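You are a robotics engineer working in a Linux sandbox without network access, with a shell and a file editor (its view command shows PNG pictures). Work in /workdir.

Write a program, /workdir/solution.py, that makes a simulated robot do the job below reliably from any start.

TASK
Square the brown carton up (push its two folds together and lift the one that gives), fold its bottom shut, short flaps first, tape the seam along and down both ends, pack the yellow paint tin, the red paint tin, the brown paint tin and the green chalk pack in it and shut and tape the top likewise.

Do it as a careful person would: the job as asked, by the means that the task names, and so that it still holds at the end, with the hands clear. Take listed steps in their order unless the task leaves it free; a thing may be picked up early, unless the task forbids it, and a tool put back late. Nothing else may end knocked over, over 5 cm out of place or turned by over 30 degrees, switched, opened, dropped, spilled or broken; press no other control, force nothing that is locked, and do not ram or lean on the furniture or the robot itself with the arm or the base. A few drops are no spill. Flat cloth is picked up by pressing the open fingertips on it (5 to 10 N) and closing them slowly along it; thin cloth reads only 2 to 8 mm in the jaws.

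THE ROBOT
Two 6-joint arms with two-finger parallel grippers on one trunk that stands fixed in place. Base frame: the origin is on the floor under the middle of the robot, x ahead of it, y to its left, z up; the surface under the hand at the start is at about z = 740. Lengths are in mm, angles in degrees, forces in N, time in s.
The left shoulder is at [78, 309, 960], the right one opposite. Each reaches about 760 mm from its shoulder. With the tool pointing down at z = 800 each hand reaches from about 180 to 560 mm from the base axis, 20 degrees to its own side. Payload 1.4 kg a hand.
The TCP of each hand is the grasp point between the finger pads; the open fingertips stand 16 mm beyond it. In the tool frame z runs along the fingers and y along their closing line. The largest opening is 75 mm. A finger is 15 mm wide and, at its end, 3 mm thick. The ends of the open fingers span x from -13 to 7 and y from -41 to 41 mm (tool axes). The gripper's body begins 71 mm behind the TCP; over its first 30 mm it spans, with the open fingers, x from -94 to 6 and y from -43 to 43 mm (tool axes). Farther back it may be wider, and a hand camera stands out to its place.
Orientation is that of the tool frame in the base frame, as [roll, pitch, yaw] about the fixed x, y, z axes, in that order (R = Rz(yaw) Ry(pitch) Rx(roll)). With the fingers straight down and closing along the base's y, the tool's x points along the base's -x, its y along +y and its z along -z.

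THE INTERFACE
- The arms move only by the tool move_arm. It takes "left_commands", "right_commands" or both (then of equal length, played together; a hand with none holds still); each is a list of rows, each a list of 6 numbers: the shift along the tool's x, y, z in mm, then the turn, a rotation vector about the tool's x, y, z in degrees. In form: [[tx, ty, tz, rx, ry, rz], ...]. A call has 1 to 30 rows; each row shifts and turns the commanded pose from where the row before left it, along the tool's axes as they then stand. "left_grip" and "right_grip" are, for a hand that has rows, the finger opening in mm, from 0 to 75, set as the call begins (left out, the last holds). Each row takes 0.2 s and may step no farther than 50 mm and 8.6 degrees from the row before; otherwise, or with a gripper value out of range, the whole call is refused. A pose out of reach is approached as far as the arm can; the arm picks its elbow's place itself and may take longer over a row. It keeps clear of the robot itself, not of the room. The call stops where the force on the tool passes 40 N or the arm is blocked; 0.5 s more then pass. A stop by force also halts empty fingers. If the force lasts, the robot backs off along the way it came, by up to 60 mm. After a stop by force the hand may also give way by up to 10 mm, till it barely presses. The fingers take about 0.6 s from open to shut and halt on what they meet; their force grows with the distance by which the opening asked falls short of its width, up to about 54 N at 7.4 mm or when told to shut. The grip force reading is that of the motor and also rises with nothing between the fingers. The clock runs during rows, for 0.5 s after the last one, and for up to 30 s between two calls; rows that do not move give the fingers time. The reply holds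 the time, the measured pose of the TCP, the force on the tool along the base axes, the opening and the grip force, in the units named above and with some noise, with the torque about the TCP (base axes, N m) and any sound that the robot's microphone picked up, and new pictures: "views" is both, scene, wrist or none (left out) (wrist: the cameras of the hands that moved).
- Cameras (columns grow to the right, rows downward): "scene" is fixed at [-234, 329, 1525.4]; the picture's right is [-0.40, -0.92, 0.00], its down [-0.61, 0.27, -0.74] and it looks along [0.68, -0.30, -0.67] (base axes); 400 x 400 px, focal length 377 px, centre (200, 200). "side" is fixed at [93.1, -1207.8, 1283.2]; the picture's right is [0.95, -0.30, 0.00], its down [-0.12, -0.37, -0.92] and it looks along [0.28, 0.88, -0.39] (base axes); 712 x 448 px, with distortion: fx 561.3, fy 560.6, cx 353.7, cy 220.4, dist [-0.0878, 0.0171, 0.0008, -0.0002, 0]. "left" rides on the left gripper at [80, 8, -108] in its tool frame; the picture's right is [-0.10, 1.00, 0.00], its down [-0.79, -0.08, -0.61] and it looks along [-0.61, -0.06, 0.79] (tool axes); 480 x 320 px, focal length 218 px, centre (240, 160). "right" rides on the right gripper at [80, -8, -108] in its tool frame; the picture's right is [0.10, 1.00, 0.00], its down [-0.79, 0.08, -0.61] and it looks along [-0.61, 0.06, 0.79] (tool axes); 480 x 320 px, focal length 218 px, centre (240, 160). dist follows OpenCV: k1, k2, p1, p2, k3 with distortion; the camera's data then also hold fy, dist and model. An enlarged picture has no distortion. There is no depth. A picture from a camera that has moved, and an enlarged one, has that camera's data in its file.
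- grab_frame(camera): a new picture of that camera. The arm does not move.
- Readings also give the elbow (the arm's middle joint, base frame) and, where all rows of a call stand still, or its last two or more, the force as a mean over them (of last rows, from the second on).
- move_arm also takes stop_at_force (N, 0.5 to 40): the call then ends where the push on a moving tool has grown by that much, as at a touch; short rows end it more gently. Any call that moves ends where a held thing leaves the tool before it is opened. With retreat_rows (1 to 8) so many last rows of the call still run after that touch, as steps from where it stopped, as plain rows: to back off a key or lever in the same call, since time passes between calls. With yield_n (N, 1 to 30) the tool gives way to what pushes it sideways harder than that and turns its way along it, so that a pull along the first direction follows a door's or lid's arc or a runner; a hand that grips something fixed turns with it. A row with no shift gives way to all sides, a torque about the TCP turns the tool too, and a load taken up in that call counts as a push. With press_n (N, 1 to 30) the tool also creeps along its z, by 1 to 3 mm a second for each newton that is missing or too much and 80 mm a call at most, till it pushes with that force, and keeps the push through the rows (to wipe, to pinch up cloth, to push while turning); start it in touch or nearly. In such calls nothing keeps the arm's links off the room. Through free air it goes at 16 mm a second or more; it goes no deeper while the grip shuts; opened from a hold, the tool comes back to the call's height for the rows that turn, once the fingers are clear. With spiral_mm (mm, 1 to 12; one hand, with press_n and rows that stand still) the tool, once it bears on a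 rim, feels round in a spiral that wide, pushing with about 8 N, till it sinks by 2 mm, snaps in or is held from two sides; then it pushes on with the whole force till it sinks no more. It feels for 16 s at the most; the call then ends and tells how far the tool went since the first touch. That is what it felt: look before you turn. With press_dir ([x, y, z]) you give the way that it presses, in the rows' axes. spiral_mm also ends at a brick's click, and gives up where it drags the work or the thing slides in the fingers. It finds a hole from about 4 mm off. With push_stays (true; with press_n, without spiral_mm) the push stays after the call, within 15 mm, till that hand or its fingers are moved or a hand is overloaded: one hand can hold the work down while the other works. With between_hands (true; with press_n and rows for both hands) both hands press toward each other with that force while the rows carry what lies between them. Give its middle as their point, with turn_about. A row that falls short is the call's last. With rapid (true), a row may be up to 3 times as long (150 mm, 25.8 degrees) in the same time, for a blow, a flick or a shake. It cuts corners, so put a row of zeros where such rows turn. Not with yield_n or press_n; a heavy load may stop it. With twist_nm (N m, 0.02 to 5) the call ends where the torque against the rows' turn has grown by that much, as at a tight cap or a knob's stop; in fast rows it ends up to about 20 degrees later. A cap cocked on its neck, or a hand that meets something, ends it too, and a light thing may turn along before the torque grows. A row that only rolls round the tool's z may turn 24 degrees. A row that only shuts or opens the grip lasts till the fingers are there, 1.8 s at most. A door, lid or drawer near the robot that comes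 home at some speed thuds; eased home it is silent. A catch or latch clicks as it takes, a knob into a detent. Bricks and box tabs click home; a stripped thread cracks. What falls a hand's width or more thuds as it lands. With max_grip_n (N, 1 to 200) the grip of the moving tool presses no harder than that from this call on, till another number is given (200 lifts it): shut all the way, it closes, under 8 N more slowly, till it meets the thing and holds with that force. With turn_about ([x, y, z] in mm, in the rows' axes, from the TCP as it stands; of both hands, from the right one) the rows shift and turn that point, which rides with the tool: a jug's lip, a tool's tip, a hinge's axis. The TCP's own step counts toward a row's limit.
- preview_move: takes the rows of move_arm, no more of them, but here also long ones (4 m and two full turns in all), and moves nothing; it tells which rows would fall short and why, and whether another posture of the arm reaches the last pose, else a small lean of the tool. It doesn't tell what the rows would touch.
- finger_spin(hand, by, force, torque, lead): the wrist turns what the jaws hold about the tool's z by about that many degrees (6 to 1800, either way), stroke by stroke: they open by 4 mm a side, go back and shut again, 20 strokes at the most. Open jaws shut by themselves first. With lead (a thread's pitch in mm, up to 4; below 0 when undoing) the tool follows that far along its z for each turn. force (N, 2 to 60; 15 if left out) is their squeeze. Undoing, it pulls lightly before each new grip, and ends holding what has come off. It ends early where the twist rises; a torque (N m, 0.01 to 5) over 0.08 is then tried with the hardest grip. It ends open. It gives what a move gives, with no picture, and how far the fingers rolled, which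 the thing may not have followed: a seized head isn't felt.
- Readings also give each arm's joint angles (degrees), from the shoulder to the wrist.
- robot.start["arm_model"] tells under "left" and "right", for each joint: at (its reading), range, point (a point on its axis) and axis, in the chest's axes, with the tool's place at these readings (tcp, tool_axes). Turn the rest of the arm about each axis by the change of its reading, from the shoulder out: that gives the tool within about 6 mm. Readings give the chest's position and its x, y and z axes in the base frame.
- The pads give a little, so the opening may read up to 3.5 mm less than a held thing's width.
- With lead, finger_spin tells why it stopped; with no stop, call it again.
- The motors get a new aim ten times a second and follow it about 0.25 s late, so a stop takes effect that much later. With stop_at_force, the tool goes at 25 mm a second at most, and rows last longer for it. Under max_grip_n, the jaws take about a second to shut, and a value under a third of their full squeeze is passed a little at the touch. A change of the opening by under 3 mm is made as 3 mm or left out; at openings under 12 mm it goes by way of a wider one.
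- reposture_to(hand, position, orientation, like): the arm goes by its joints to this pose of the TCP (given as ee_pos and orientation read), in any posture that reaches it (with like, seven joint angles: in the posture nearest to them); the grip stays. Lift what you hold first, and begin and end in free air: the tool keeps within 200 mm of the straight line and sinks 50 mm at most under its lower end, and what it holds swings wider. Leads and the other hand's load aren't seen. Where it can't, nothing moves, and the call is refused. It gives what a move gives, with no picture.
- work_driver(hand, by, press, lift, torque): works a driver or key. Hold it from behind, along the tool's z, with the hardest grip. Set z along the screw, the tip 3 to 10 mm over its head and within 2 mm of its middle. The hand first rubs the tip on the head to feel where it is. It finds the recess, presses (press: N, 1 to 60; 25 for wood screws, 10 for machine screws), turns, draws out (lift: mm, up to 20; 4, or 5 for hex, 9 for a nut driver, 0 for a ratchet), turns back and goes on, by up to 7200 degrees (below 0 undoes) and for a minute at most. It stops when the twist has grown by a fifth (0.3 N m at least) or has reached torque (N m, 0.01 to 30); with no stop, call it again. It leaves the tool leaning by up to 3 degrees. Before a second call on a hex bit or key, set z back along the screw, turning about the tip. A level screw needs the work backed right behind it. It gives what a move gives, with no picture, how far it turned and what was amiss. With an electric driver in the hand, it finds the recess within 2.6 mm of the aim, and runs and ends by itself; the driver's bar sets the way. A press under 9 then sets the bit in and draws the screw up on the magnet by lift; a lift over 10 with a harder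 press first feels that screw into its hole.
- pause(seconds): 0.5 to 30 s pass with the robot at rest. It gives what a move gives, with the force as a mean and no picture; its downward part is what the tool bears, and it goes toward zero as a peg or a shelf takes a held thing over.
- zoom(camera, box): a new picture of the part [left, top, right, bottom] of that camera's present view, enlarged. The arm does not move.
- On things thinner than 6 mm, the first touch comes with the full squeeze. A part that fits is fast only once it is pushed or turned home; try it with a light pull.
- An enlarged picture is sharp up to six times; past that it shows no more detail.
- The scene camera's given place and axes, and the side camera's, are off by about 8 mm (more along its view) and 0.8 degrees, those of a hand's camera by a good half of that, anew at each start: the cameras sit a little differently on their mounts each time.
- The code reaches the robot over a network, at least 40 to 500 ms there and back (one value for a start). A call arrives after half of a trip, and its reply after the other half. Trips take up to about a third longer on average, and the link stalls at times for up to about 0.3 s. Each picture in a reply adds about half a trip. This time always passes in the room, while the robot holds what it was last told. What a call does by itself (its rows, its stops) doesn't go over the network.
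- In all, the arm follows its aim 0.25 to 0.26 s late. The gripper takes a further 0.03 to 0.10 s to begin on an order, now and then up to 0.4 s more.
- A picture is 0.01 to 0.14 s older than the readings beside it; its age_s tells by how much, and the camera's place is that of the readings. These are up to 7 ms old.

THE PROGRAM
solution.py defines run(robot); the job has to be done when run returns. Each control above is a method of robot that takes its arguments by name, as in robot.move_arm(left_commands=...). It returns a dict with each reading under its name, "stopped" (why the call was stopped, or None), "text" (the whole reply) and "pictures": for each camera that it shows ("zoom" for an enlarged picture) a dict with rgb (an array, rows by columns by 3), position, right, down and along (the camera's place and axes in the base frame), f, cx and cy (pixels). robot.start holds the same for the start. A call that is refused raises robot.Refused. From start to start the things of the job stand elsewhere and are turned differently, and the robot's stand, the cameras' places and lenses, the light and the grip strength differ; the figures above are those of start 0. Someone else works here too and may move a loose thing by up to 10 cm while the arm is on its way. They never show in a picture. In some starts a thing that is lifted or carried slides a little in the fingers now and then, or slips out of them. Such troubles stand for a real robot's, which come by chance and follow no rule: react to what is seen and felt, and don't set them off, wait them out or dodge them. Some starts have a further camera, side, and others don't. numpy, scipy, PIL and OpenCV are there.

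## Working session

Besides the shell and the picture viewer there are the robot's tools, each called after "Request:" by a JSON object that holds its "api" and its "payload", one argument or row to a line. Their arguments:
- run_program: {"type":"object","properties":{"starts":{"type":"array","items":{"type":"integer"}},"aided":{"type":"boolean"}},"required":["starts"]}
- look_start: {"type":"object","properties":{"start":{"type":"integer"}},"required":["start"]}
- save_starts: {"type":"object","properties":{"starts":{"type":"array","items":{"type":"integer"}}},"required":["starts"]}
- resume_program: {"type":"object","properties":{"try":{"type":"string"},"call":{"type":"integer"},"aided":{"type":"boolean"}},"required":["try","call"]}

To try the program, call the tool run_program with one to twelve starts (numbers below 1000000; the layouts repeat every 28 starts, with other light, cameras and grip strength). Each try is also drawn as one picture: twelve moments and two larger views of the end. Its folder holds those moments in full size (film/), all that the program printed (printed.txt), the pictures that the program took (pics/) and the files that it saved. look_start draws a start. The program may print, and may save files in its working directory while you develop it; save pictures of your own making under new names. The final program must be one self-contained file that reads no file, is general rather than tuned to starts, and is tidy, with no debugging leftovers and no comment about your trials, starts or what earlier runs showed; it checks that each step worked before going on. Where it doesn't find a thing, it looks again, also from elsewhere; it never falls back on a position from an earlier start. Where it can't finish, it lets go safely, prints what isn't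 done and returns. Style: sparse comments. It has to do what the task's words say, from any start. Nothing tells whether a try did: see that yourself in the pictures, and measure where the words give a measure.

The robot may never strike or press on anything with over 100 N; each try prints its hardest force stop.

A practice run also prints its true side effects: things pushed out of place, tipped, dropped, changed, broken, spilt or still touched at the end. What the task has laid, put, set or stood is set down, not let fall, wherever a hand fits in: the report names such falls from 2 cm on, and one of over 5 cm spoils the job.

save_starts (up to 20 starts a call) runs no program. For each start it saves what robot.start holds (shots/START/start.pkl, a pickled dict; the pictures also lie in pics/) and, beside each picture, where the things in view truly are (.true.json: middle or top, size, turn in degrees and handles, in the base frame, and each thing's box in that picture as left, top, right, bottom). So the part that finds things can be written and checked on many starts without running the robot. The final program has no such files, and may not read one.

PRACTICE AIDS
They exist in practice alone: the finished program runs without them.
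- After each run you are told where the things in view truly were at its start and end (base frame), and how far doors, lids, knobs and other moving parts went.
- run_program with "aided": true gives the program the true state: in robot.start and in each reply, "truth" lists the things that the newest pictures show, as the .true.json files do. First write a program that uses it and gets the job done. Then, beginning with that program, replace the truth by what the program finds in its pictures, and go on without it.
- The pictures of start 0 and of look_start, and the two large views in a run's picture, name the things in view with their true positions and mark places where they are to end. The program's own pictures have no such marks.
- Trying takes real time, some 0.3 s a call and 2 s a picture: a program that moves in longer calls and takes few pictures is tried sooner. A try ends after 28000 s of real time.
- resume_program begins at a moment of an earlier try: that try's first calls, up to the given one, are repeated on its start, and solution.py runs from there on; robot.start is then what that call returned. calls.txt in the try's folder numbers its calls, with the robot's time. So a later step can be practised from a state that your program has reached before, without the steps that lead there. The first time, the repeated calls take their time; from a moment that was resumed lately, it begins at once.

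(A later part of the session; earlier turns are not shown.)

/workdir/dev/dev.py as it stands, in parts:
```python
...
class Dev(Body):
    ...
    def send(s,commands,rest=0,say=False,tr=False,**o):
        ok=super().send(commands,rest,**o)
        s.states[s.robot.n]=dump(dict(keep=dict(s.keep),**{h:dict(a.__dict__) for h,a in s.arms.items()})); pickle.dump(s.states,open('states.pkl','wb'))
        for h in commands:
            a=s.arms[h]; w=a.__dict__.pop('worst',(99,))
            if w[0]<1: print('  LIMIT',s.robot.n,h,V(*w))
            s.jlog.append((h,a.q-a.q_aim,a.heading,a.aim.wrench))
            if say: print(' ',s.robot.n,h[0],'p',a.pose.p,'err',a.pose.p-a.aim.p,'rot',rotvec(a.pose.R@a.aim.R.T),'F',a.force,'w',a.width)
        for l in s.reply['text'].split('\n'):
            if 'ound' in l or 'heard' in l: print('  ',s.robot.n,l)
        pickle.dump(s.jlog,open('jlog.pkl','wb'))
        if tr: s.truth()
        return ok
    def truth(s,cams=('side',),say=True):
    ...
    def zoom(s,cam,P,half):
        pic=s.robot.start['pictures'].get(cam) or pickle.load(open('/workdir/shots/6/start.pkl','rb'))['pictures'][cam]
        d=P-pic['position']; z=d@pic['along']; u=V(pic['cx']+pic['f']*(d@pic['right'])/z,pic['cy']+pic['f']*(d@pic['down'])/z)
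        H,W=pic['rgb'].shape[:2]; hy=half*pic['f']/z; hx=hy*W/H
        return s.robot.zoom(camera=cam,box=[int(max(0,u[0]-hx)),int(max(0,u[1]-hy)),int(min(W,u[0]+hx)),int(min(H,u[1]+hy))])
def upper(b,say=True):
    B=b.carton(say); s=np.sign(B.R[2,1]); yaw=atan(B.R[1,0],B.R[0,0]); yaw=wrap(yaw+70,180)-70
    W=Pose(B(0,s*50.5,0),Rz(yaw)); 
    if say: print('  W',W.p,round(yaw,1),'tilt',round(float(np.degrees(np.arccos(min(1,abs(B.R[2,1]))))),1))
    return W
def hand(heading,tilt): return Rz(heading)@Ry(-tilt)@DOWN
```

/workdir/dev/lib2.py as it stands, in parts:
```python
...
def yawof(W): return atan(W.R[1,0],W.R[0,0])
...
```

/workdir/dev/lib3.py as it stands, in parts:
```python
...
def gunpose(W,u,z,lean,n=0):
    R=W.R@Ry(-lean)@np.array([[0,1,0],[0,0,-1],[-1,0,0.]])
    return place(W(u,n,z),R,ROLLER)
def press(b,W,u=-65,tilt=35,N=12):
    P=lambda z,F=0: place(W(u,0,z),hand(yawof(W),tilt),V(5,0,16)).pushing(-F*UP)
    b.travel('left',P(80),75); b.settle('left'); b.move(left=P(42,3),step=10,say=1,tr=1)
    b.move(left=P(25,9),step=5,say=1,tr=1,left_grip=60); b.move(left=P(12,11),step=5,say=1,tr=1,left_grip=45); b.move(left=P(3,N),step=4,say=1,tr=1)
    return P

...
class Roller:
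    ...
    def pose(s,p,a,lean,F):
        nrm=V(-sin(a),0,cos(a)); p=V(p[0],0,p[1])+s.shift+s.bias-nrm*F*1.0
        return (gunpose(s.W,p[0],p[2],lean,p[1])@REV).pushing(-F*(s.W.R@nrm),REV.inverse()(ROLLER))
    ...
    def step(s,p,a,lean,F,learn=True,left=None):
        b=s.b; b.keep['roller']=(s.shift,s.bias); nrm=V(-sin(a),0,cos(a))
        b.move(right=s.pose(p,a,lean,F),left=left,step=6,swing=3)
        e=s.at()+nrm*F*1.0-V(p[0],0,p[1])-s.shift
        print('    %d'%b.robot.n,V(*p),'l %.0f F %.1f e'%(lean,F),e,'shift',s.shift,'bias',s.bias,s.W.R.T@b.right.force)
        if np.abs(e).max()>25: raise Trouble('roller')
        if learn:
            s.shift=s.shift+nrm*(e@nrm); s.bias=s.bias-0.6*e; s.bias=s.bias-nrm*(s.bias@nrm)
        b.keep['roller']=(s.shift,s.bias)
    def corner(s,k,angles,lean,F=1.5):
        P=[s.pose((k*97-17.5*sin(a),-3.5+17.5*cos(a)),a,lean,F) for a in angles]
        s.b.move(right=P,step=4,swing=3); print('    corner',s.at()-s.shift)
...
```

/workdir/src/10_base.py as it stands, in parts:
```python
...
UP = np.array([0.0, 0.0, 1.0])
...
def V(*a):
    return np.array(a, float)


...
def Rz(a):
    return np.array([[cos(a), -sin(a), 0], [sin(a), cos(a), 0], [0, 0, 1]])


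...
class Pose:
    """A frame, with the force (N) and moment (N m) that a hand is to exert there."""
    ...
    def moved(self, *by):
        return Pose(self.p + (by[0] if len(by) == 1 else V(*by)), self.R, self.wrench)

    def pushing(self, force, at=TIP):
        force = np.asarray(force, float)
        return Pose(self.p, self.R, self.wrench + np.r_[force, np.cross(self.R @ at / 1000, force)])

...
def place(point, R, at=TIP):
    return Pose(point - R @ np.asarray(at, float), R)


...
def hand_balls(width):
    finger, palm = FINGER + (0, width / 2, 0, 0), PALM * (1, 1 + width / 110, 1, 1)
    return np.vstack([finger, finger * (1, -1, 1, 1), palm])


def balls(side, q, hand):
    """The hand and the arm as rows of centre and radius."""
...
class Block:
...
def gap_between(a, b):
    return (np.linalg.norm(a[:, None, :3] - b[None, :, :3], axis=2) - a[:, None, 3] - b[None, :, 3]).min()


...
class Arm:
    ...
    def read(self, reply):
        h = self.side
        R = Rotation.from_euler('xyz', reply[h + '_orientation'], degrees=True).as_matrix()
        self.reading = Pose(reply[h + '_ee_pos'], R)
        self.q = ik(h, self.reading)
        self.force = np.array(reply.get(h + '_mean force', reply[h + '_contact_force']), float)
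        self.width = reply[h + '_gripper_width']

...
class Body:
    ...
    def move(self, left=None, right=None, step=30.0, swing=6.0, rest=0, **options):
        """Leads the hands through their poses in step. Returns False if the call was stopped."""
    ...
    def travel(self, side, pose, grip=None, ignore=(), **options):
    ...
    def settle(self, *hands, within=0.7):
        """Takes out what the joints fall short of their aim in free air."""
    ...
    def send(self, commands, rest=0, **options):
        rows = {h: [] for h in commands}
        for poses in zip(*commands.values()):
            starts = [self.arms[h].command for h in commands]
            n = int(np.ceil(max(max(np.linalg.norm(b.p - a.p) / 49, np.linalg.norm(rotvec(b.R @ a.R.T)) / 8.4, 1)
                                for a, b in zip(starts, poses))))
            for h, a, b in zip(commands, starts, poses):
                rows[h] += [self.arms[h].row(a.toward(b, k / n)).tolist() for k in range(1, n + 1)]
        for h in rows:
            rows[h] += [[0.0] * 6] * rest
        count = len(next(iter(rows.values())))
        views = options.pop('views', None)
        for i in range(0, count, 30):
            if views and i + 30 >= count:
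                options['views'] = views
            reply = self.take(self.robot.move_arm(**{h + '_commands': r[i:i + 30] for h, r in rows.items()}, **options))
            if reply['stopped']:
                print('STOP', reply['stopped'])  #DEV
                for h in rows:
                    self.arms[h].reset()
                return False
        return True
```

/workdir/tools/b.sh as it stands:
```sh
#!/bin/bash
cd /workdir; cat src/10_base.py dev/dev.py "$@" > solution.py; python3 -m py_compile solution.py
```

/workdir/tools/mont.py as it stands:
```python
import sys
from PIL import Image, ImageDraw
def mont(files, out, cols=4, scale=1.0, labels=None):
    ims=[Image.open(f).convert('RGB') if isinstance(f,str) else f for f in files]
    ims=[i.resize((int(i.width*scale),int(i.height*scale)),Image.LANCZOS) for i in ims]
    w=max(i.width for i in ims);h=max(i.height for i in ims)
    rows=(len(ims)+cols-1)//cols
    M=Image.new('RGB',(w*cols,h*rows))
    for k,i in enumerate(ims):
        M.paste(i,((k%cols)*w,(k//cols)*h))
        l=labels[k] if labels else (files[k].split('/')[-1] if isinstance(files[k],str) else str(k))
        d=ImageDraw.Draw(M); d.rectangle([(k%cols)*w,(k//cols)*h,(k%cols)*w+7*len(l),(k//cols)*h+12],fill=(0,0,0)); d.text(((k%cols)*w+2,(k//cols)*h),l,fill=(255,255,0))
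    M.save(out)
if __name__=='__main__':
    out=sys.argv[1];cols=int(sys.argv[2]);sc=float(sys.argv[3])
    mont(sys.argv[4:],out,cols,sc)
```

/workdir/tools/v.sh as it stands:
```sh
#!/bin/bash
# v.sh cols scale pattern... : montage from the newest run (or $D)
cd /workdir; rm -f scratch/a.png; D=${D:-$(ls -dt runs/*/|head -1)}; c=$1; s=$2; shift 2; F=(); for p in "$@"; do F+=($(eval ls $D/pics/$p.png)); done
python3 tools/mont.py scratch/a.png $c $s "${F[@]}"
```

```bash
cd /workdir; tools/v.sh 2 0.7 '*zoom'; head -30 $(ls -dt runs/*/|head -1)printed.txt | cut -c1-150
```

```text
  T 406 brown[397, -149, 861]y-29t90 fb=39 kb=40 lb=88 rb=98 th=88
  W [433.5 -87.  911.5] -28.7 tilt 0.0
  414 r p [ 410.2 -477.7  768.9] err [ 1.9  0.7 -0.1] rot [-0.1 -0.1  0.3] F [-1.1 -0.1  1.3] w 21.8
  415 r p [ 412.2 -477.8  818.4] err [ 3.9  0.7 -0.6] rot [-0.2 -0.6  0.4] F [ 1.1 -0.5 -8.2] w 21.8
  424 r p [ 400.4 -470.7  770.6] err [ 0.4 -0.7  1.6] rot [ 0.  -0.2 -0.2] F [-0.3  0.8 -0.5] w 21.8
  434 r p [ 401.1 -467.9  768.6] err [-0.2 -0.6 -0.4] rot [-0.  -0.1 -0.2] F [ 1.   0.1 -0.1] w 21.8
  435 r p [ 402.7 -468.4  817.1] err [ 1.4 -1.1 -1.9] rot [ 0.2 -0.  -0.4] F [ 5.  -2.4 -7.5] w 21.8
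  449 l p [363.3 -45.2 967.2] err [-2.6  4.8 -2.3] rot [1.  1.  0.4] F [ 1.  -3.6  4. ] w 75.1
  T 450 brown[397, -152, 861]y-27t90 fb=44 kb=44 lb=88 rb=98 th=88
  451 l p [362.3 -41.5 949.7] err [-3.5  8.5 -2.8] rot [1.7 1.  0.6] F [ 1.3 -0.5  9.1] w 59.8
  T 452 brown[397, -151, 861]y-27t90 fb=67 kb=62 lb=89 rb=98 th=88
  453 l p [362.6 -40.8 935.4] err [-3.3  9.2 -4.1] rot [1.9 1.2 0.6] F [ 0.9 -0.9 10.8] w 44.5
  T 454 brown[397, -151, 861]y-27t90 fb=84 kb=80 lb=89 rb=98 th=88
  455 l p [362.4 -40.9 928.8] err [-3.5  9.1 -1.7] rot [1.9 1.1 0.6] F [-0.7 -0.1 14.9] w 44.5
  T 456 brown[397, -152, 861]y-27t90 fb=90 kb=88 lb=90 rb=98 th=88
  T 458 brown[397, -152, 861]y-27t90 fb=90 kb=88 lb=90 rb=98 th=88
  W [432.  -89.  911.5] -27.6 tilt 0.0
    465 [115.5 -55. ] l 15 F 6.0 e [-0.3  2.3  2.6] shift [0. 0. 0.] bias [0. 0. 0.] [14.6  3.6 -1.6]
    466 [115.5 -55. ] l 15 F 6.0 e [0.1 2.2 2.7] shift [-0.3  0.  -0. ] bias [ 0.  -1.4 -1.6] [11.4  2.9 -2.4]
    467 [115.5 -45. ] l 15 F 6.0 e [-1.6 -1.3 -4.7] shift [-0.2  0.  -0. ] bias [ 0.  -2.7 -3.2] [ 3.1  0.5 -8.1]
   468 heard: rip
    468 [115.5 -35. ] l 15 F 6.0 e [-0.6 -2.6 -2.4] shift [-1.8  0.  -0. ] bias [ 0.  -1.9 -0.4] [ 7.1 -0.6 -7.7]
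   469 heard: rip
    469 [115.5 -25. ] l 15 F 6.0 e [-0.6 -0.8 -1.3] shift [-2.4  0.  -0. ] bias [-0.  -0.4  1. ] [ 5.8  0.1 -7.9]
    470 [115.5 -16. ] l 15 F 6.0 e [ 0.1  0.3 -1.9] shift [-3.  0. -0.] bias [-0.   0.1  1.8] [ 7.3 -0.5 -8.2]
   471 heard: rip
    471 [115.5 -10. ] l 15 F 6.0 e [-0.  -0.1 -0.6] shift [-2.9  0.  -0. ] bias [-0.  -0.1  3. ] [ 8.2 -0.2 -7.4]
    472 [115.5 -10. ] l 15 F 1.5 e [2.8 0.5 3.2] shift [-3.  0. -0.] bias [-0.   0.   3.3] [-5.  -2.6 -8.8]
    corner [94.6  0.7 12.8]
    474 [93.  15.5] l 15 F 1.5 e [-3.5  0.9 -1.3] shift [-3.  0. -0.] bias [-0.   0.   3.3] [ 4.   2.8 -2.2]
```

View /workdir/scratch/a.png

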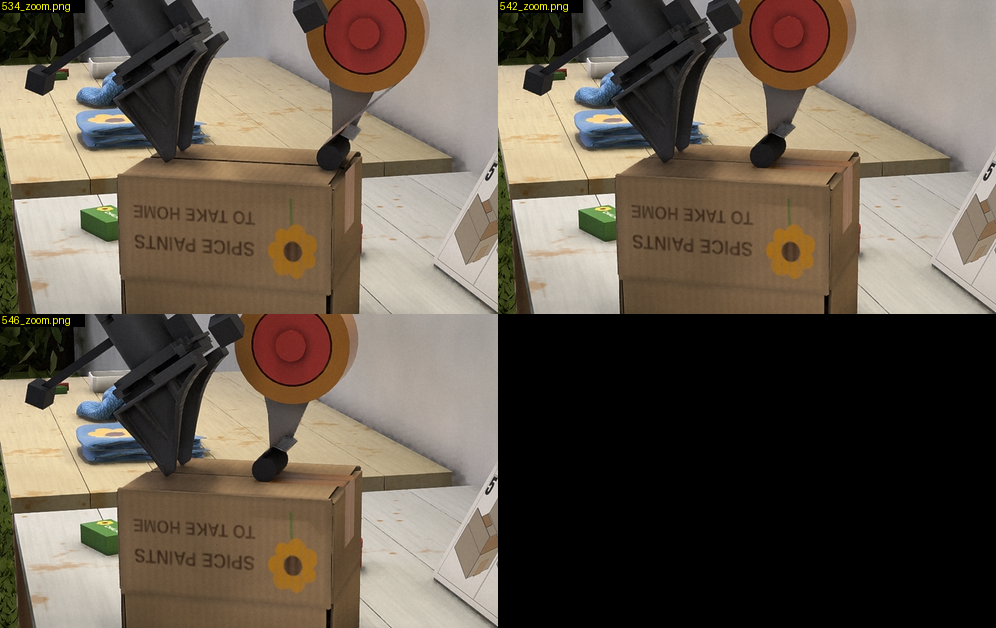

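```bash
cd /workdir; tail -9 runs/058_start6/calls.txt | cut -c1-400; ls runs/058_start6 runs/058_start6/film; python3 - <<'E'
import pickle,numpy as np
np.set_printoptions(precision=1,suppress=True,linewidth=200)
S=pickle.load(open('/workdir/runs/058_start6/states.pkl','rb'))
for k in sorted(S)[-4:]:
    l=S[k]['left']; print(k,'read',l['reading'][1],'cmd',l['command'][1],'aim',l['aim'][1],l['q'],l['q_aim'],l['force'])
E
```

```text
480 405.1 s move_arm
481 406.3 s move_arm
482 406.4 s zoom
483 406.5 s grab_frame
484 407.9 s move_arm
485 408.0 s grab_frame
486 408.1 s zoom
487 410.9 s move_arm
488 412.8 s move_arm
runs/058_start6:
calls.txt
film
film.png
jlog.pkl
pics
printed.txt
solution.py
states.pkl

runs/058_start6/film:
00_303s.png
01_317s.png
02_317s.png
03_317s.png
04_334s.png
05_352s.png
06_352s.png
07_372s.png
08_381s.png
09_401s.png
10_401s.png
11_413s.png
481 read [366.5 -49.  927.6] cmd [341.2 -19.9 871.8] aim [365.9 -50.  930.5] [ 51.2  25.5  87.8  37.4 102.2  21. ] [ 51.4  25.6  87.8  35.4 102.5  20.8] [-0.3  0.2 14. ]
484 read [367.7 -49.6 929.7] cmd [ 308.1  -23.3 1062.7] aim [ 305.5  -16.9 1055.8] [ 51.1  25.3  87.7  37.2 102.3  21.2] [ 55.6  12.5  76.4  60.7 104.8  24.5] [-2.9  4.6  1.6]
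487 read [391.3 299.5 873.4] cmd [ 335.2  322.5 1002.3] aim [ 330.  330. 1000.] [ -3.4   6.3 123.8  27.4  76.1 -27.5] [-10.8 -11.3 110.8  58.7  70.7 -34.9] [3.9 0.7 0.7]
488 read [390.9 299.5 873.3] cmd [ 335.2  322.5 1002.3] aim [ 330.  330. 1000.] [ -3.4   6.3 123.8  27.5  76.1 -27.5] [-10.8 -11.3 110.8  58.7  70.7 -34.9] [3.3 0.1 0.2]
```

```bash
cd /workdir; cat > dev/g6.py <<'E'
def run(robot):
    b=Dev(robot,('058_start6',483)); W=Pose((432,-89,911.5),Rz(-27.6))
    P=lambda z,F=0: place(W(-72,0,z),hand(yawof(W),35),V(5,0,16)).pushing(-F*UP)
    for nm,rows in (('up',[[0,0,-10,0,0,0]]*6),('back',[[10,0,-5,0,0,0]]*6),('side',[[0,10,-3,0,0,0]]*6)):
        print(nm,b.robot.preview_move(left_commands=rows)['text'])
    b.move(left=[P(4,0),P(30),P(30)@Pose((0,0,-120))]); print(b.reply['text']); print(b.reply.keys())
    L=balls('left',b.left.q,hand_balls(45)); R=balls('right',b.right.q,hand_balls(22))
    D=np.linalg.norm(L[:,None,:3]-R[None,:,:3],axis=2)-L[:,None,3]-R[None,:,3]; i,j=np.unravel_index(D.argmin(),D.shape); print(D.min(),i,j,len(L))
    b.robot.grab_frame(camera='scene'); b.robot.grab_frame(camera='side')
E
tools/b.sh dev/lib2.py dev/lib3.py dev/g6.py
```

```text
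(no output)
```

Request:
{"api": "resume_program", "payload": {
  "try": "058_start6",
  "call": 483,
  "aided": false
}}

```text
start 6: the program ran to its end; ended at 408 s after 6 calls; force stops 0; side effects: carton front bottom is still touched; tape gun is still touched; picture: runs/059_start6/film.png
truly, at the start (base frame, mm): brown carton middle [420.0, -60.0, 742.0], turned -90.0 degrees; yellow paint tin middle [457.0, 199.0, 759.0], turned 2.0 degrees; brown carton inside top [375.0, -60.0, 813.0], turned -90.0 degrees; red paint tin middle [604.0, 130.0, 759.0], turned -175.0 degrees; brown paint tin middle [474.0, 302.0, 759.0], turned -159.0 degrees; green chalk pack middle [342.0, 296.0, 753.0], turned -70.0 degrees; brown carton left bottom flap middle [338.0, -30.0, 748.0], turned to 0.0 degrees (shut 90.0, open 0.0); brown carton front bottom flap middle [334.0, -60.0, 742.0], turned to 0.0 degrees (shut 90.0, open 0.0); brown carton left wall middle [420.0, -30.0, 748.0], turned to 2.0 degrees (shut 90.0, open 0.0); brown carton back bottom flap middle [334.0, -200.0, 751.0], turned to 0.0 degrees (shut 90.0, open 0.0); brown carton right bottom flap middle [338.0, -230.0, 744.0], turned to -0.0 degrees (shut 90.0, open 0.0); brown carton back wall middle [420.0, -200.0, 751.0], turned to 178.0 degrees (shut 90.0, open 0.0); brown carton left top flap middle [502.0, -30.0, 748.0], turned to 0.0 degrees (shut 90.0, open 0.0); brown carton front top flap middle [506.0, -60.0, 742.0], turned to 0.0 degrees (shut 90.0, open 0.0); brown carton right wall middle [420.0, -230.0, 744.0], turned to 2.0 degrees (shut 90.0, open 0.0); brown carton back top flap middle [506.0, -200.0, 751.0], turned to 0.0 degrees (shut 90.0, open 0.0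)
truly, at the end (base frame, mm): brown carton middle [396.0, -154.0, 861.0], turned -27.0 degrees; yellow paint tin middle [457.0, 199.0, 759.0], turned 2.0 degrees; brown carton inside top [428.0, -90.0, 906.0], turned -27.0 degrees; green chalk pack middle [342.0, 296.0, 753.0], turned -70.0 degrees; brown carton left bottom flap middle [371.0, -62.0, 908.0], turned to 90.6 degrees (shut 90.0, open 0.0); brown carton left wall middle [340.0, -44.0, 861.0], turned to 88.3 degrees (shut 90.0, open 0.0); red tape gun middle [461.0, -103.0, 1076.0], turned -15.0 degrees; brown carton front bottom flap middle [412.0, -122.0, 912.0], turned to 90.4 degrees (shut 90.0, open 0.0); brown carton back bottom flap middle [449.0, -60.0, 912.0], turned to 90.1 degrees (shut 90.0, open 0.0); brown carton back wall middle [465.0, -28.0, 861.0], turned to 91.7 degrees (shut 90.0, open 0.0); brown carton right bottom flap middle [490.0, -120.0, 903.0], turned to 97.9 degrees (shut 90.0, open 0.0); brown carton left top flap middle [340.0, -44.0, 779.0], turned to -0.0 degrees (shut 90.0, open 0.0); brown carton front top flap middle [397.0, -152.0, 775.0], turned to 3.0 degrees (shut 90.0, open 0.0); brown carton right wall middle [521.0, -137.0, 861.0], turned to 88.3 degrees (shut 90.0, open 0.0); brown carton right top flap middle [521.0, -137.0, 779.0], turned to -0.0 degrees (shut 90.0, open 0.0); carton leaflet middle [789.0, -150.0, 873.0], turned -90.0 degrees
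truly, parts that move: brown carton left bottom flap turns from 90 (shut) to 0 (open) degrees: 0 at the start, 0 to 90.6 on the way, 90.6 at the end; brown carton front bottom flap turns from 90 (shut) to 0 (open) degrees: 0 at the start, 0 to 90.4 on the way, 90.4 at the end; brown carton left wall turns from 90 (shut) to 0 (open) degrees: 2 at the start, 2 to 88.3 on the way, 88.3 at the end; brown carton back bottom flap turns from 90 (shut) to 0 (open) degrees: 0 at the start, 0 to 90.2 on the way, 90.1 at the end; brown carton right bottom flap turns from 90 (shut) to 0 (open) degrees: -0 at the start, -0 to 98 on the way, 97.9 at the end; brown carton back wall turns from 90 (shut) to 0 (open) degrees: 178 at the start, 91.7 to 178 on the way, 91.7 at the end; brown carton left top flap turns from 90 (shut) to 0 (open) degrees: 0 at the start, 0 to 0 on the way, -0 at the end; brown carton front top flap turns from 90 (shut) to 0 (open) degrees: 0 at the start, 0 to 3.1 on the way, 3 at the end
up every row is in reach
back every row is in reach
side every row is in reach
time_s: 408.2
left_ee_pos: [365.0, -51.2, 930.1]
left_orientation: [179.7, 32.4, 153.7]
left_contact_force: [-2.1, 4.7, 1.4]
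left_moment: [-0.13, 0.0, -0.02]
left_gripper_width: 44.6
left_finger_force: 0.1
left_joint angles: [51.9, 25.3, 0.0, 87.7, 37.4, 103.6, 22.0]
left_elbow: [141.9, 196.1, 1198.9]
left hand out of reach, approached as far as the arm can: row 4 (row 4: the arm would meet the other arm; short by 17.0 mm and 3.0 degrees)
right_ee_pos: [430.3, -89.0, 1125.9]
right_orientation: [-124.0, 66.0, -64.9]
right_contact_force: [4.1, -0.7, 2.8]
right_moment: [-0.23, 0.06, 0.05]
right_gripper_width: 21.8
right_finger_force: 58.6
right_joint angles: [18.5, -11.9, 0.0, 114.2, 4.3, 52.9, -30.4]
right_elbow: [27.2, -310.8, 1218.0]
left joints allow a turn about the tool's z of: [0.0, -90.0]
chest position: [-0.1, 0.1, 960.1]
chest axes: [[1.0, 0.0, 0.0001], [0.0, 1.0, 0.0], [-0.0001, 0.0, 1.0]]
dict_keys(['stopped', 'text', 'time_s', 'left_ee_pos', 'left_orientation', 'left_contact_force', 'left_moment', 'left_gripper_width', 'left_finger_force', 'left_joint angles', 'left_elbow', 'left hand out of reach, approached as far as the arm can', 'right_ee_pos', 'right_orientation', 'right_contact_force', 'right_moment', 'right_gripper_width', 'right_finger_force', 'right_joint angles', 'right_elbow', "left joints allow a turn about the tool's z of", 'chest position', 'chest axes', 'pictures'])
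-18.026216399571247 27 3 34
```

```bash
cd /workdir; python3 - <<'E'
s=open('src/10_base.py').read()
s=s.replace("""            if reply['stopped']:
                print('STOP', reply['stopped'])  #DEV
""","""            short = [text for key, text in reply.items() if 'out of reach' in key]
            if short: print('SHORT', self.robot.n, short)  #DEV
            if reply['stopped'] or any('other arm' in text for text in short):
                print('STOP', reply['stopped'])  #DEV
""")
open('src/10_base.py','w').write(s)
s=open('dev/dev.py').read()
s=s.replace("        for l in s.reply['text']","""        g=gap_between(*[balls(h,a.q,np.vstack([hand_balls(a.width),a.held])) for h,a in s.arms.items()])
        if g<15: print('  NEAR',s.robot.n,round(g))
        for l in s.reply['text']""").replace("if 'ound' in l or 'heard' in l:","if 'heard' in l and l!='heard: rip':")
open('dev/dev.py','w').write(s)
s=open('dev/lib3.py').read()
s=s.replace("'bias',s.bias,s.W.R.T@b.right.force)","'bias',s.bias,b.reply.get('heard',''))")
open('dev/lib3.py','w').write(s)
E
cat > dev/g5.py <<'E'
def run(robot):
    b=Dev(robot,('058_start6',435))
    W=upper(b); b.blocks['box']=Block(W.moved(0,0,-58),104,76,114)
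    b.travel('right',gunpose(W,145,-45,0)@REV); b.settle('right')
    P=press(b,W,-72,42); W=upper(b); Z=lambda: b.zoom('side',W(0,0,0),150)
    r=Roller(b,W)
    b.move(right=r.pose((119,-55),-90,0,0),step=5); b.settle('right')
    for z in (-55,-45,-35,-25,-16,-10): r.step((115.5,z),-90,0,6.5)
    r.step((115.5,-10),-90,0,1.5,False); r.corner(1,range(-90,1,15),0); r.step((93,15.5),0,0,1.5,False)
    for u in (92,80,65,50,35): r.step((u,15.5),0,0,6)
    b.move(left=[P(4,0),P(20),P(20).moved(W.R@V(-100,60,50))],tr=1); Z()
    b.blocks['box']=Block(W.moved(0,0,-85),104,76,88)
    H=lambda z,F=0: place(W(30,50,z),hand(yawof(W)-60,40),V(5,0,16)).pushing(-F*UP)
    b.travel('left',Pose((330,330,1000),hand(-30,30)),0)
    for u in (20,5,-10,-25,-40,-55,-70,-82): r.step((u,15.5),0,np.interp(u,(-82,35),(52,0)),6)
    b.travel('left',H(40)); b.move(left=[H(5),H(0,15)],step=8,say=1,tr=1); Z()
    r.step((-90,15.5),0,55,6); r.step((-90,15.5),0,57,1.5,False); r.corner(-1,range(0,91,15),58); r.step((-115.5,-9),90,58,1.5,False)
    Z=lambda: b.zoom('side',W(-100,0,-20),90)
    for z in (-9,-20,-32,-44,-55): r.step((-115.5,z),90,58,6.5)
    b.truth(); Z()
    for l in (52,46,40,34,28): r.step((-115.5,-55),90,l,5,False); Z()
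    b.move(right=r.pose((-135,-55),90,28,0),step=5); print(b.reply.get('heard')); Z()
E
tools/b.sh dev/lib2.py dev/lib3.py dev/g5.py
```

```text
(no output)
```

Request:
{"api": "resume_program", "payload": {
  "try": "058_start6",
  "call": 435,
  "aided": true
}}

```text
start 6: the program crashed; ended at 437 s after 66 calls; force stops 0; side effects: carton back bottom is still touched; tape gun is still touched; picture: runs/060_start6/film.png
truly, at the start (base frame, mm): brown carton middle [420.0, -60.0, 742.0], turned -90.0 degrees; yellow paint tin middle [457.0, 199.0, 759.0], turned 2.0 degrees; brown carton inside top [375.0, -60.0, 813.0], turned -90.0 degrees; red paint tin middle [604.0, 130.0, 759.0], turned -175.0 degrees; brown paint tin middle [474.0, 302.0, 759.0], turned -159.0 degrees; green chalk pack middle [342.0, 296.0, 753.0], turned -70.0 degrees; brown carton left bottom flap middle [338.0, -30.0, 748.0], turned to 0.0 degrees (shut 90.0, open 0.0); brown carton front bottom flap middle [334.0, -60.0, 742.0], turned to 0.0 degrees (shut 90.0, open 0.0); brown carton left wall middle [420.0, -30.0, 748.0], turned to 2.0 degrees (shut 90.0, open 0.0); brown carton back bottom flap middle [334.0, -200.0, 751.0], turned to 0.0 degrees (shut 90.0, open 0.0); brown carton right bottom flap middle [338.0, -230.0, 744.0], turned to -0.0 degrees (shut 90.0, open 0.0); brown carton back wall middle [420.0, -200.0, 751.0], turned to 178.0 degrees (shut 90.0, open 0.0); brown carton left top flap middle [502.0, -30.0, 748.0], turned to 0.0 degrees (shut 90.0, open 0.0); brown carton front top flap middle [506.0, -60.0, 742.0], turned to 0.0 degrees (shut 90.0, open 0.0); brown carton right wall middle [420.0, -230.0, 744.0], turned to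 2.0 degrees (shut 90.0, open 0.0); brown carton back top flap middle [506.0, -200.0, 751.0], turned to 0.0 degrees (shut 90.0, open 0.0)
truly, at the end (base frame, mm): brown carton middle [399.0, -159.0, 861.0], turned -25.0 degrees; yellow paint tin middle [457.0, 199.0, 759.0], turned 2.0 degrees; brown carton inside top [430.0, -94.0, 906.0], turned -25.0 degrees; red paint tin middle [604.0, 130.0, 759.0], turned -175.0 degrees; brown paint tin middle [474.0, 302.0, 759.0], turned -159.0 degrees; green chalk pack middle [342.0, 296.0, 753.0], turned -70.0 degrees; brown carton back bottom flap middle [450.0, -63.0, 912.0], turned to 90.3 degrees (shut 90.0, open 0.0); brown carton right bottom flap middle [493.0, -123.0, 903.0], turned to 97.9 degrees (shut 90.0, open 0.0); brown carton back wall middle [465.0, -31.0, 861.0], turned to 91.9 degrees (shut 90.0, open 0.0); red tape gun middle [266.0, -17.0, 1031.0], turned -32.0 degrees; brown carton front bottom flap middle [415.0, -127.0, 912.0], turned to 90.3 degrees (shut 90.0, open 0.0); brown carton left bottom flap middle [372.0, -68.0, 908.0], turned to 90.0 degrees (shut 90.0, open 0.0); brown carton right wall middle [524.0, -139.0, 861.0], turned to 88.1 degrees (shut 90.0, open 0.0); brown carton left wall middle [340.0, -51.0, 861.0], turned to 88.1 degrees (shut 90.0, open 0.0); brown carton back top flap middle [465.0, -31.0, 775.0], turned to 0.1 degrees (shut 90.0, open 0.0); brown carton right top flap middle [524.0, -139.0, 779.0], turned to -0.0 degrees (shut 90.0, open 0.0)
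truly, parts that move: brown carton left bottom flap turns from 90 (shut) to 0 (open) degrees: 0 at the start, 0 to 91 on the way, 90 at the end; brown carton front bottom flap turns from 90 (shut) to 0 (open) degrees: 0 at the start, 0 to 90.4 on the way, 90.3 at the end; brown carton left wall turns from 90 (shut) to 0 (open) degrees: 2 at the start, 2 to 88.2 on the way, 88.1 at the end; brown carton back bottom flap turns from 90 (shut) to 0 (open) degrees: 0 at the start, 0 to 90.4 on the way, 90.3 at the end; brown carton right bottom flap turns from 90 (shut) to 0 (open) degrees: -0 at the start, -0 to 98 on the way, 97.9 at the end; brown carton back wall turns from 90 (shut) to 0 (open) degrees: 178 at the start, 91.8 to 178 on the way, 91.9 at the end; brown carton left top flap turns from 90 (shut) to 0 (open) degrees: 0 at the start, 0 to 0 on the way, -0 at the end; brown carton front top flap turns from 90 (shut) to 0 (open) degrees: 0 at the start, 0 to 1.8 on the way, 1.5 at the end
 e [15.9  0.2 -0.1] shift [-1.1  0.   1.8] bias [-4.5 -1.4  0. ] 
    478 [65.  15.5] l 0 F 6.0 e [-2.4  0.7  0.4] shift [-1.1  0.   1.6] bias [-14.   -1.5   0. ] rip
    479 [50.  15.5] l 0 F 6.0 e [-0.4 -0.1  0.1] shift [-1.1  0.   2. ] bias [-12.6  -2.    0. ] 
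    480 [35.  15.5] l 0 F 6.0 e [ 0.8 -0.9  0.1] shift [-1.1  0.   2.1] bias [-12.3  -1.9   0. ] rip
  T 482 brown[396, -155, 861]y-27t90 fb=90 kb=90 lb=91 rb=98 th=88
   485 heard: rip, rip
    485 [20.  15.5] l 7 F 6.0 e [-7.  -1.4 -0.4] shift [-1.1  0.   2.2] bias [-12.8  -1.4   0. ] rip, rip
    486 [ 5.  15.5] l 13 F 6.0 e [-5.7 -1.8 -0.5] shift [-1.1  0.   1.8] bias [-8.6 -0.6  0. ] 
    487 [-10.   15.5] l 20 F 6.0 e [-2.4 -1.3 -0.3] shift [-1.1  0.   1.3] bias [-5.2  0.5  0. ] rip
    488 [-25.   15.5] l 27 F 6.0 e [-0.7 -1.1 -0.7] shift [-1.1  0.   1. ] bias [-3.7  1.3  0. ] rip
    489 [-40.   15.5] l 33 F 6.0 e [-1.7 -1.3 -0.9] shift [-1.1  0.   0.3] bias [-3.3  1.9  0. ] rip
    490 [-55.   15.5] l 40 F 6.0 e [-1.4 -0.8 -0.7] shift [-1.1  0.  -0.6] bias [-2.3  2.7  0. ] rip
    491 [-70.   15.5] l 47 F 6.0 e [ 2.5 -1.2 -1.3] shift [-1.1  0.  -1.3] bias [-1.5  3.1  0. ] 
    492 [-82.   15.5] l 52 F 6.0 e [-1.1  0.4 -0.6] shift [-1.1  0.  -2.6] bias [-3.   3.8  0. ] rip
  LIMIT 493 left [ -0.  35.  56.  37.  70.  59. -43.]
  494 l p [473.1 -50.9 926.9] err [-6.9  2.5 -0. ] rot [ 1.1  0.6 -0.3] F [-0.5  0.8 14.9] w 0.0
  T 495 brown[395, -156, 861]y-27t90 fb=90 kb=90 lb=90 rb=98 th=88
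    497 [-90.   15.5] l 55 F 6.0 e [-1.3 -0.2 -0.5] shift [-1.1  0.  -3.2] bias [-2.4  3.6  0. ] rip
    498 [-90.   15.5] l 57 F 1.5 e [-3.5  2.5 -2.2] shift [-1.1  0.  -3.8] bias [-1.6  3.7  0. ] 
    corner [-110.     1.9    3.4]
    500 [-115.5   -9. ] l 58 F 1.5 e [1.  4.2 8.8] shift [-1.1  0.  -3.8] bias [-1.6  3.7  0. ] 
    501 [-115.5   -9. ] l 58 F 6.5 e [ 37.6 -23.   20. ] shift [-1.1  0.  -3.8] bias [-1.6  3.7  0. ] 
Traceback (most recent call last):
  File "solution.py", line 604, in run
    for z in (-9,-20,-32,-44,-55): r.step((-115.5,z),90,58,6.5)
                                   ~~~~~~^^^^^^^^^^^^^^^^^^^^^^
  File "solution.py", line 575, in step
    if np.abs(e).max()>25: raise Trouble('roller')
                           ^^^^^^^^^^^^^^^^^^^^^^^
<run_path>.Trouble: roller
```

```bash
cd /workdir; tools/v.sh 3 0.62 '*zoom'; head -12 $(ls -dt runs/*/|head -1)printed.txt | cut -c1-150
```

```text
  T 437 brown[397, -149, 861]y-29t90 fb=39 kb=40 lb=88 rb=98 th=88
  W [433.5 -87.  911.5] -28.7 tilt 0.0
  451 l p [361.6 -45.9 964.4] err [-2.6  3.2 -4.4] rot [0.8 1.  0.1] F [-0.5 -0.8  4.7] w 75.1
  T 452 brown[397, -153, 861]y-27t90 fb=46 kb=44 lb=88 rb=98 th=88
  453 l p [358.6 -42.3 943.1] err [-5.7  6.7 -8.6] rot [2.  1.6 0.1] F [-3.2  4.5  7.2] w 59.8
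  T 454 brown[396, -154, 861]y-27t90 fb=73 kb=67 lb=89 rb=98 th=88
  455 l p [359.4 -41.5 932.1] err [-4.8  7.6 -6.7] rot [2.  1.6 0.2] F [-1.2 -0.2 12. ] w 44.5
  T 456 brown[396, -154, 861]y-27t90 fb=86 kb=83 lb=90 rb=98 th=88
  457 l p [359.1 -41.6 927.2] err [-5.1  7.5 -2.6] rot [1.6 1.3 0.2] F [-0.2 -0.1 15.3] w 44.3
  T 458 brown[396, -154, 861]y-27t90 fb=90 kb=89 lb=90 rb=98 th=88
  T 460 brown[396, -154, 861]y-27t90 fb=90 kb=89 lb=90 rb=98 th=88
  W [431.  -91.  911.5] -26.8 tilt 0.0
```

View /workdir/scratch/a.png

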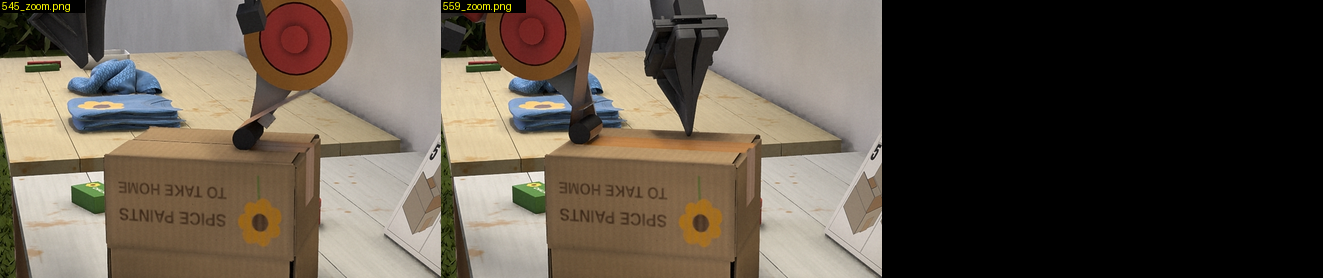

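```bash
cd /workdir; python3 - <<'E'
s=open('dev/lib3.py').read()
s=s.replace("s.shift=s.shift+nrm*(e@nrm); s.bias","s.shift=s.shift+nrm*(e@nrm)*(F>3); s.bias").replace("        b.keep['roller']=(s.shift,s.bias)\n    def corner","        b.keep['roller']=(s.shift,s.bias); return e\n    def corner")
open('dev/lib3.py','w').write(s)
E
cat > dev/g5.py <<'E'
def run(robot):
    b=Dev(robot,('060_start6',498))
    W=Pose((431,-91,911.5),Rz(-26.8))
    r=Roller(b,W); r.corner(-1,range(0,91,15),58)
    for i in range(5):
        if r.step((-115.5,-13),90,58,1.5)[2]<2.5: break
    Z=lambda: b.zoom('scene',W(-100,0,-20),90)
    Z()
    for z in (-13,-23,-34,-45,-55): r.step((-115.5,z),90,58,6.5)
    b.truth(); Z()
    for l in (52,46,40,34,28): r.step((-115.5,-55),90,l,5,False)
    Z(); b.zoom('side',W(-100,0,-20),90)
    b.move(right=r.pose((-135,-55),90,28,0),step=5); print(b.reply.get('heard')); Z();b.zoom('side',W(-100,0,-20),90)
    b.move(right=r.pose((-160,0),90,28,0),step=5); print(b.reply.get('heard')); Z()
E
tools/b.sh dev/lib2.py dev/lib3.py dev/g5.py
```

```text
(no output)
```

Request:
{"api": "resume_program", "payload": {
  "try": "060_start6",
  "call": 498,
  "aided": true
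}}

```text
start 6: the program ran to its end; ended at 455 s after 23 calls; force stops 0; side effects: carton back bottom is still touched; tape gun is still touched; picture: runs/061_start6/film.png
truly, at the start (base frame, mm): brown carton middle [420.0, -60.0, 742.0], turned -90.0 degrees; yellow paint tin middle [457.0, 199.0, 759.0], turned 2.0 degrees; brown carton inside top [375.0, -60.0, 813.0], turned -90.0 degrees; red paint tin middle [604.0, 130.0, 759.0], turned -175.0 degrees; brown paint tin middle [474.0, 302.0, 759.0], turned -159.0 degrees; green chalk pack middle [342.0, 296.0, 753.0], turned -70.0 degrees; brown carton left bottom flap middle [338.0, -30.0, 748.0], turned to 0.0 degrees (shut 90.0, open 0.0); brown carton front bottom flap middle [334.0, -60.0, 742.0], turned to 0.0 degrees (shut 90.0, open 0.0); brown carton left wall middle [420.0, -30.0, 748.0], turned to 2.0 degrees (shut 90.0, open 0.0); brown carton back bottom flap middle [334.0, -200.0, 751.0], turned to 0.0 degrees (shut 90.0, open 0.0); brown carton right bottom flap middle [338.0, -230.0, 744.0], turned to -0.0 degrees (shut 90.0, open 0.0); brown carton back wall middle [420.0, -200.0, 751.0], turned to 178.0 degrees (shut 90.0, open 0.0); brown carton left top flap middle [502.0, -30.0, 748.0], turned to 0.0 degrees (shut 90.0, open 0.0); brown carton front top flap middle [506.0, -60.0, 742.0], turned to 0.0 degrees (shut 90.0, open 0.0); brown carton right wall middle [420.0, -230.0, 744.0], turned to 2.0 degrees (shut 90.0, open 0.0); brown carton back top flap middle [506.0, -200.0, 751.0], turned to 0.0 degrees (shut 90.0, open 0.0)
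truly, at the end (base frame, mm): brown carton middle [417.0, -170.0, 861.0], turned -21.0 degrees; yellow paint tin middle [457.0, 199.0, 759.0], turned 2.0 degrees; brown carton inside top [444.0, -103.0, 906.0], turned -21.0 degrees; red paint tin middle [604.0, 130.0, 759.0], turned -175.0 degrees; brown paint tin middle [474.0, 302.0, 759.0], turned -159.0 degrees; green chalk pack middle [342.0, 296.0, 753.0], turned -70.0 degrees; brown carton back bottom flap middle [461.0, -71.0, 912.0], turned to 90.3 degrees (shut 90.0, open 0.0); brown carton right bottom flap middle [508.0, -127.0, 903.0], turned to 97.9 degrees (shut 90.0, open 0.0); brown carton back wall middle [474.0, -38.0, 861.0], turned to 91.9 degrees (shut 90.0, open 0.0); red tape gun middle [276.0, -15.0, 1056.0], turned -24.0 degrees; brown carton front bottom flap middle [430.0, -137.0, 912.0], turned to 90.3 degrees (shut 90.0, open 0.0); brown carton left bottom flap middle [384.0, -81.0, 908.0], turned to 90.0 degrees (shut 90.0, open 0.0); brown carton right wall middle [541.0, -141.0, 861.0], turned to 88.1 degrees (shut 90.0, open 0.0); brown carton left wall middle [351.0, -67.0, 861.0], turned to 88.1 degrees (shut 90.0, open 0.0); brown carton right top flap middle [540.0, -141.0, 779.0], turned to -0.0 degrees (shut 90.0, open 0.0); brown carton front top flap middle [418.0, -169.0, 775.0], turned to 0.8 degrees (shut 90.0, open 0.0)
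truly, parts that move: brown carton left bottom flap turns from 90 (shut) to 0 (open) degrees: 0 at the start, 0 to 91 on the way, 90 at the end; brown carton front bottom flap turns from 90 (shut) to 0 (open) degrees: 0 at the start, 0 to 90.4 on the way, 90.3 at the end; brown carton left wall turns from 90 (shut) to 0 (open) degrees: 2 at the start, 2 to 88.2 on the way, 88.1 at the end; brown carton back bottom flap turns from 90 (shut) to 0 (open) degrees: 0 at the start, 0 to 90.4 on the way, 90.3 at the end; brown carton right bottom flap turns from 90 (shut) to 0 (open) degrees: -0 at the start, -0 to 98 on the way, 97.9 at the end; brown carton back wall turns from 90 (shut) to 0 (open) degrees: 178 at the start, 91.8 to 178 on the way, 91.9 at the end; brown carton left top flap turns from 90 (shut) to 0 (open) degrees: 0 at the start, 0 to 0 on the way, -0 at the end; brown carton front top flap turns from 90 (shut) to 0 (open) degrees: 0 at the start, 0 to 2.9 on the way, 0.8 at the end
    corner [-110.3    1.9    3.6]
    500 [-115.5  -13. ] l 58 F 1.5 e [0.3 3.5 4.8] shift [-1.1  0.  -3.8] bias [-1.6  3.7  0. ] 
    501 [-115.5  -13. ] l 58 F 1.5 e [0.7 2.2 0.9] shift [-1.1  0.  -3.8] bias [-0.   1.6 -2.9] 
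    503 [-115.5  -13. ] l 58 F 6.5 e [11.3 -6.9  0.8] shift [-1.1  0.  -3.8] bias [-0.   0.3 -3.4] rip
    504 [-115.5  -23. ] l 58 F 6.5 e [4.5 2.6 0.1] shift [10.3  0.  -3.8] bias [ 0.   4.4 -3.9] 
    505 [-115.5  -34. ] l 58 F 6.5 e [0.1 4.  0.2] shift [14.7  0.  -3.8] bias [-0.   2.9 -4. ] 
    506 [-115.5  -45. ] l 58 F 6.5 e [0.2 2.8 0.9] shift [14.8  0.  -3.8] bias [-0.   0.5 -4.1] 
    507 [-115.5  -55. ] l 58 F 6.5 e [-0.1  0.7 -0.1] shift [15.   0.  -3.8] bias [-0.  -1.1 -4.6] 
  T 508 brown[417, -170, 861]y-21t90 fb=90 kb=90 lb=90 rb=98 th=88
    510 [-115.5  -55. ] l 52 F 5.0 e [ 1.8  0.7 -0.1] shift [15.   0.  -3.8] bias [-0.  -1.6 -4.5] 
    511 [-115.5  -55. ] l 46 F 5.0 e [ 2.1 -0.1  1.3] shift [15.   0.  -3.8] bias [-0.  -1.6 -4.5] 
   512 heard: snap
    512 [-115.5  -55. ] l 40 F 5.0 e [2.6 0.7 1.5] shift [15.   0.  -3.8] bias [-0.  -1.6 -4.5] snap
    513 [-115.5  -55. ] l 34 F 5.0 e [0.6 2.3 2.7] shift [15.   0.  -3.8] bias [-0.  -1.6 -4.5] 
    514 [-115.5  -55. ] l 28 F 5.0 e [-1.3  9.9  8.2] shift [15.   0.  -3.8] bias [-0.  -1.6 -4.5] 
None
None
```

```bash
cd /workdir; rm $(ls $(ls -dt runs/*/|head -1)pics/*zoom.png|head -1); tools/v.sh 4 0.62 '*zoom'
```

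```text
(no output)
```

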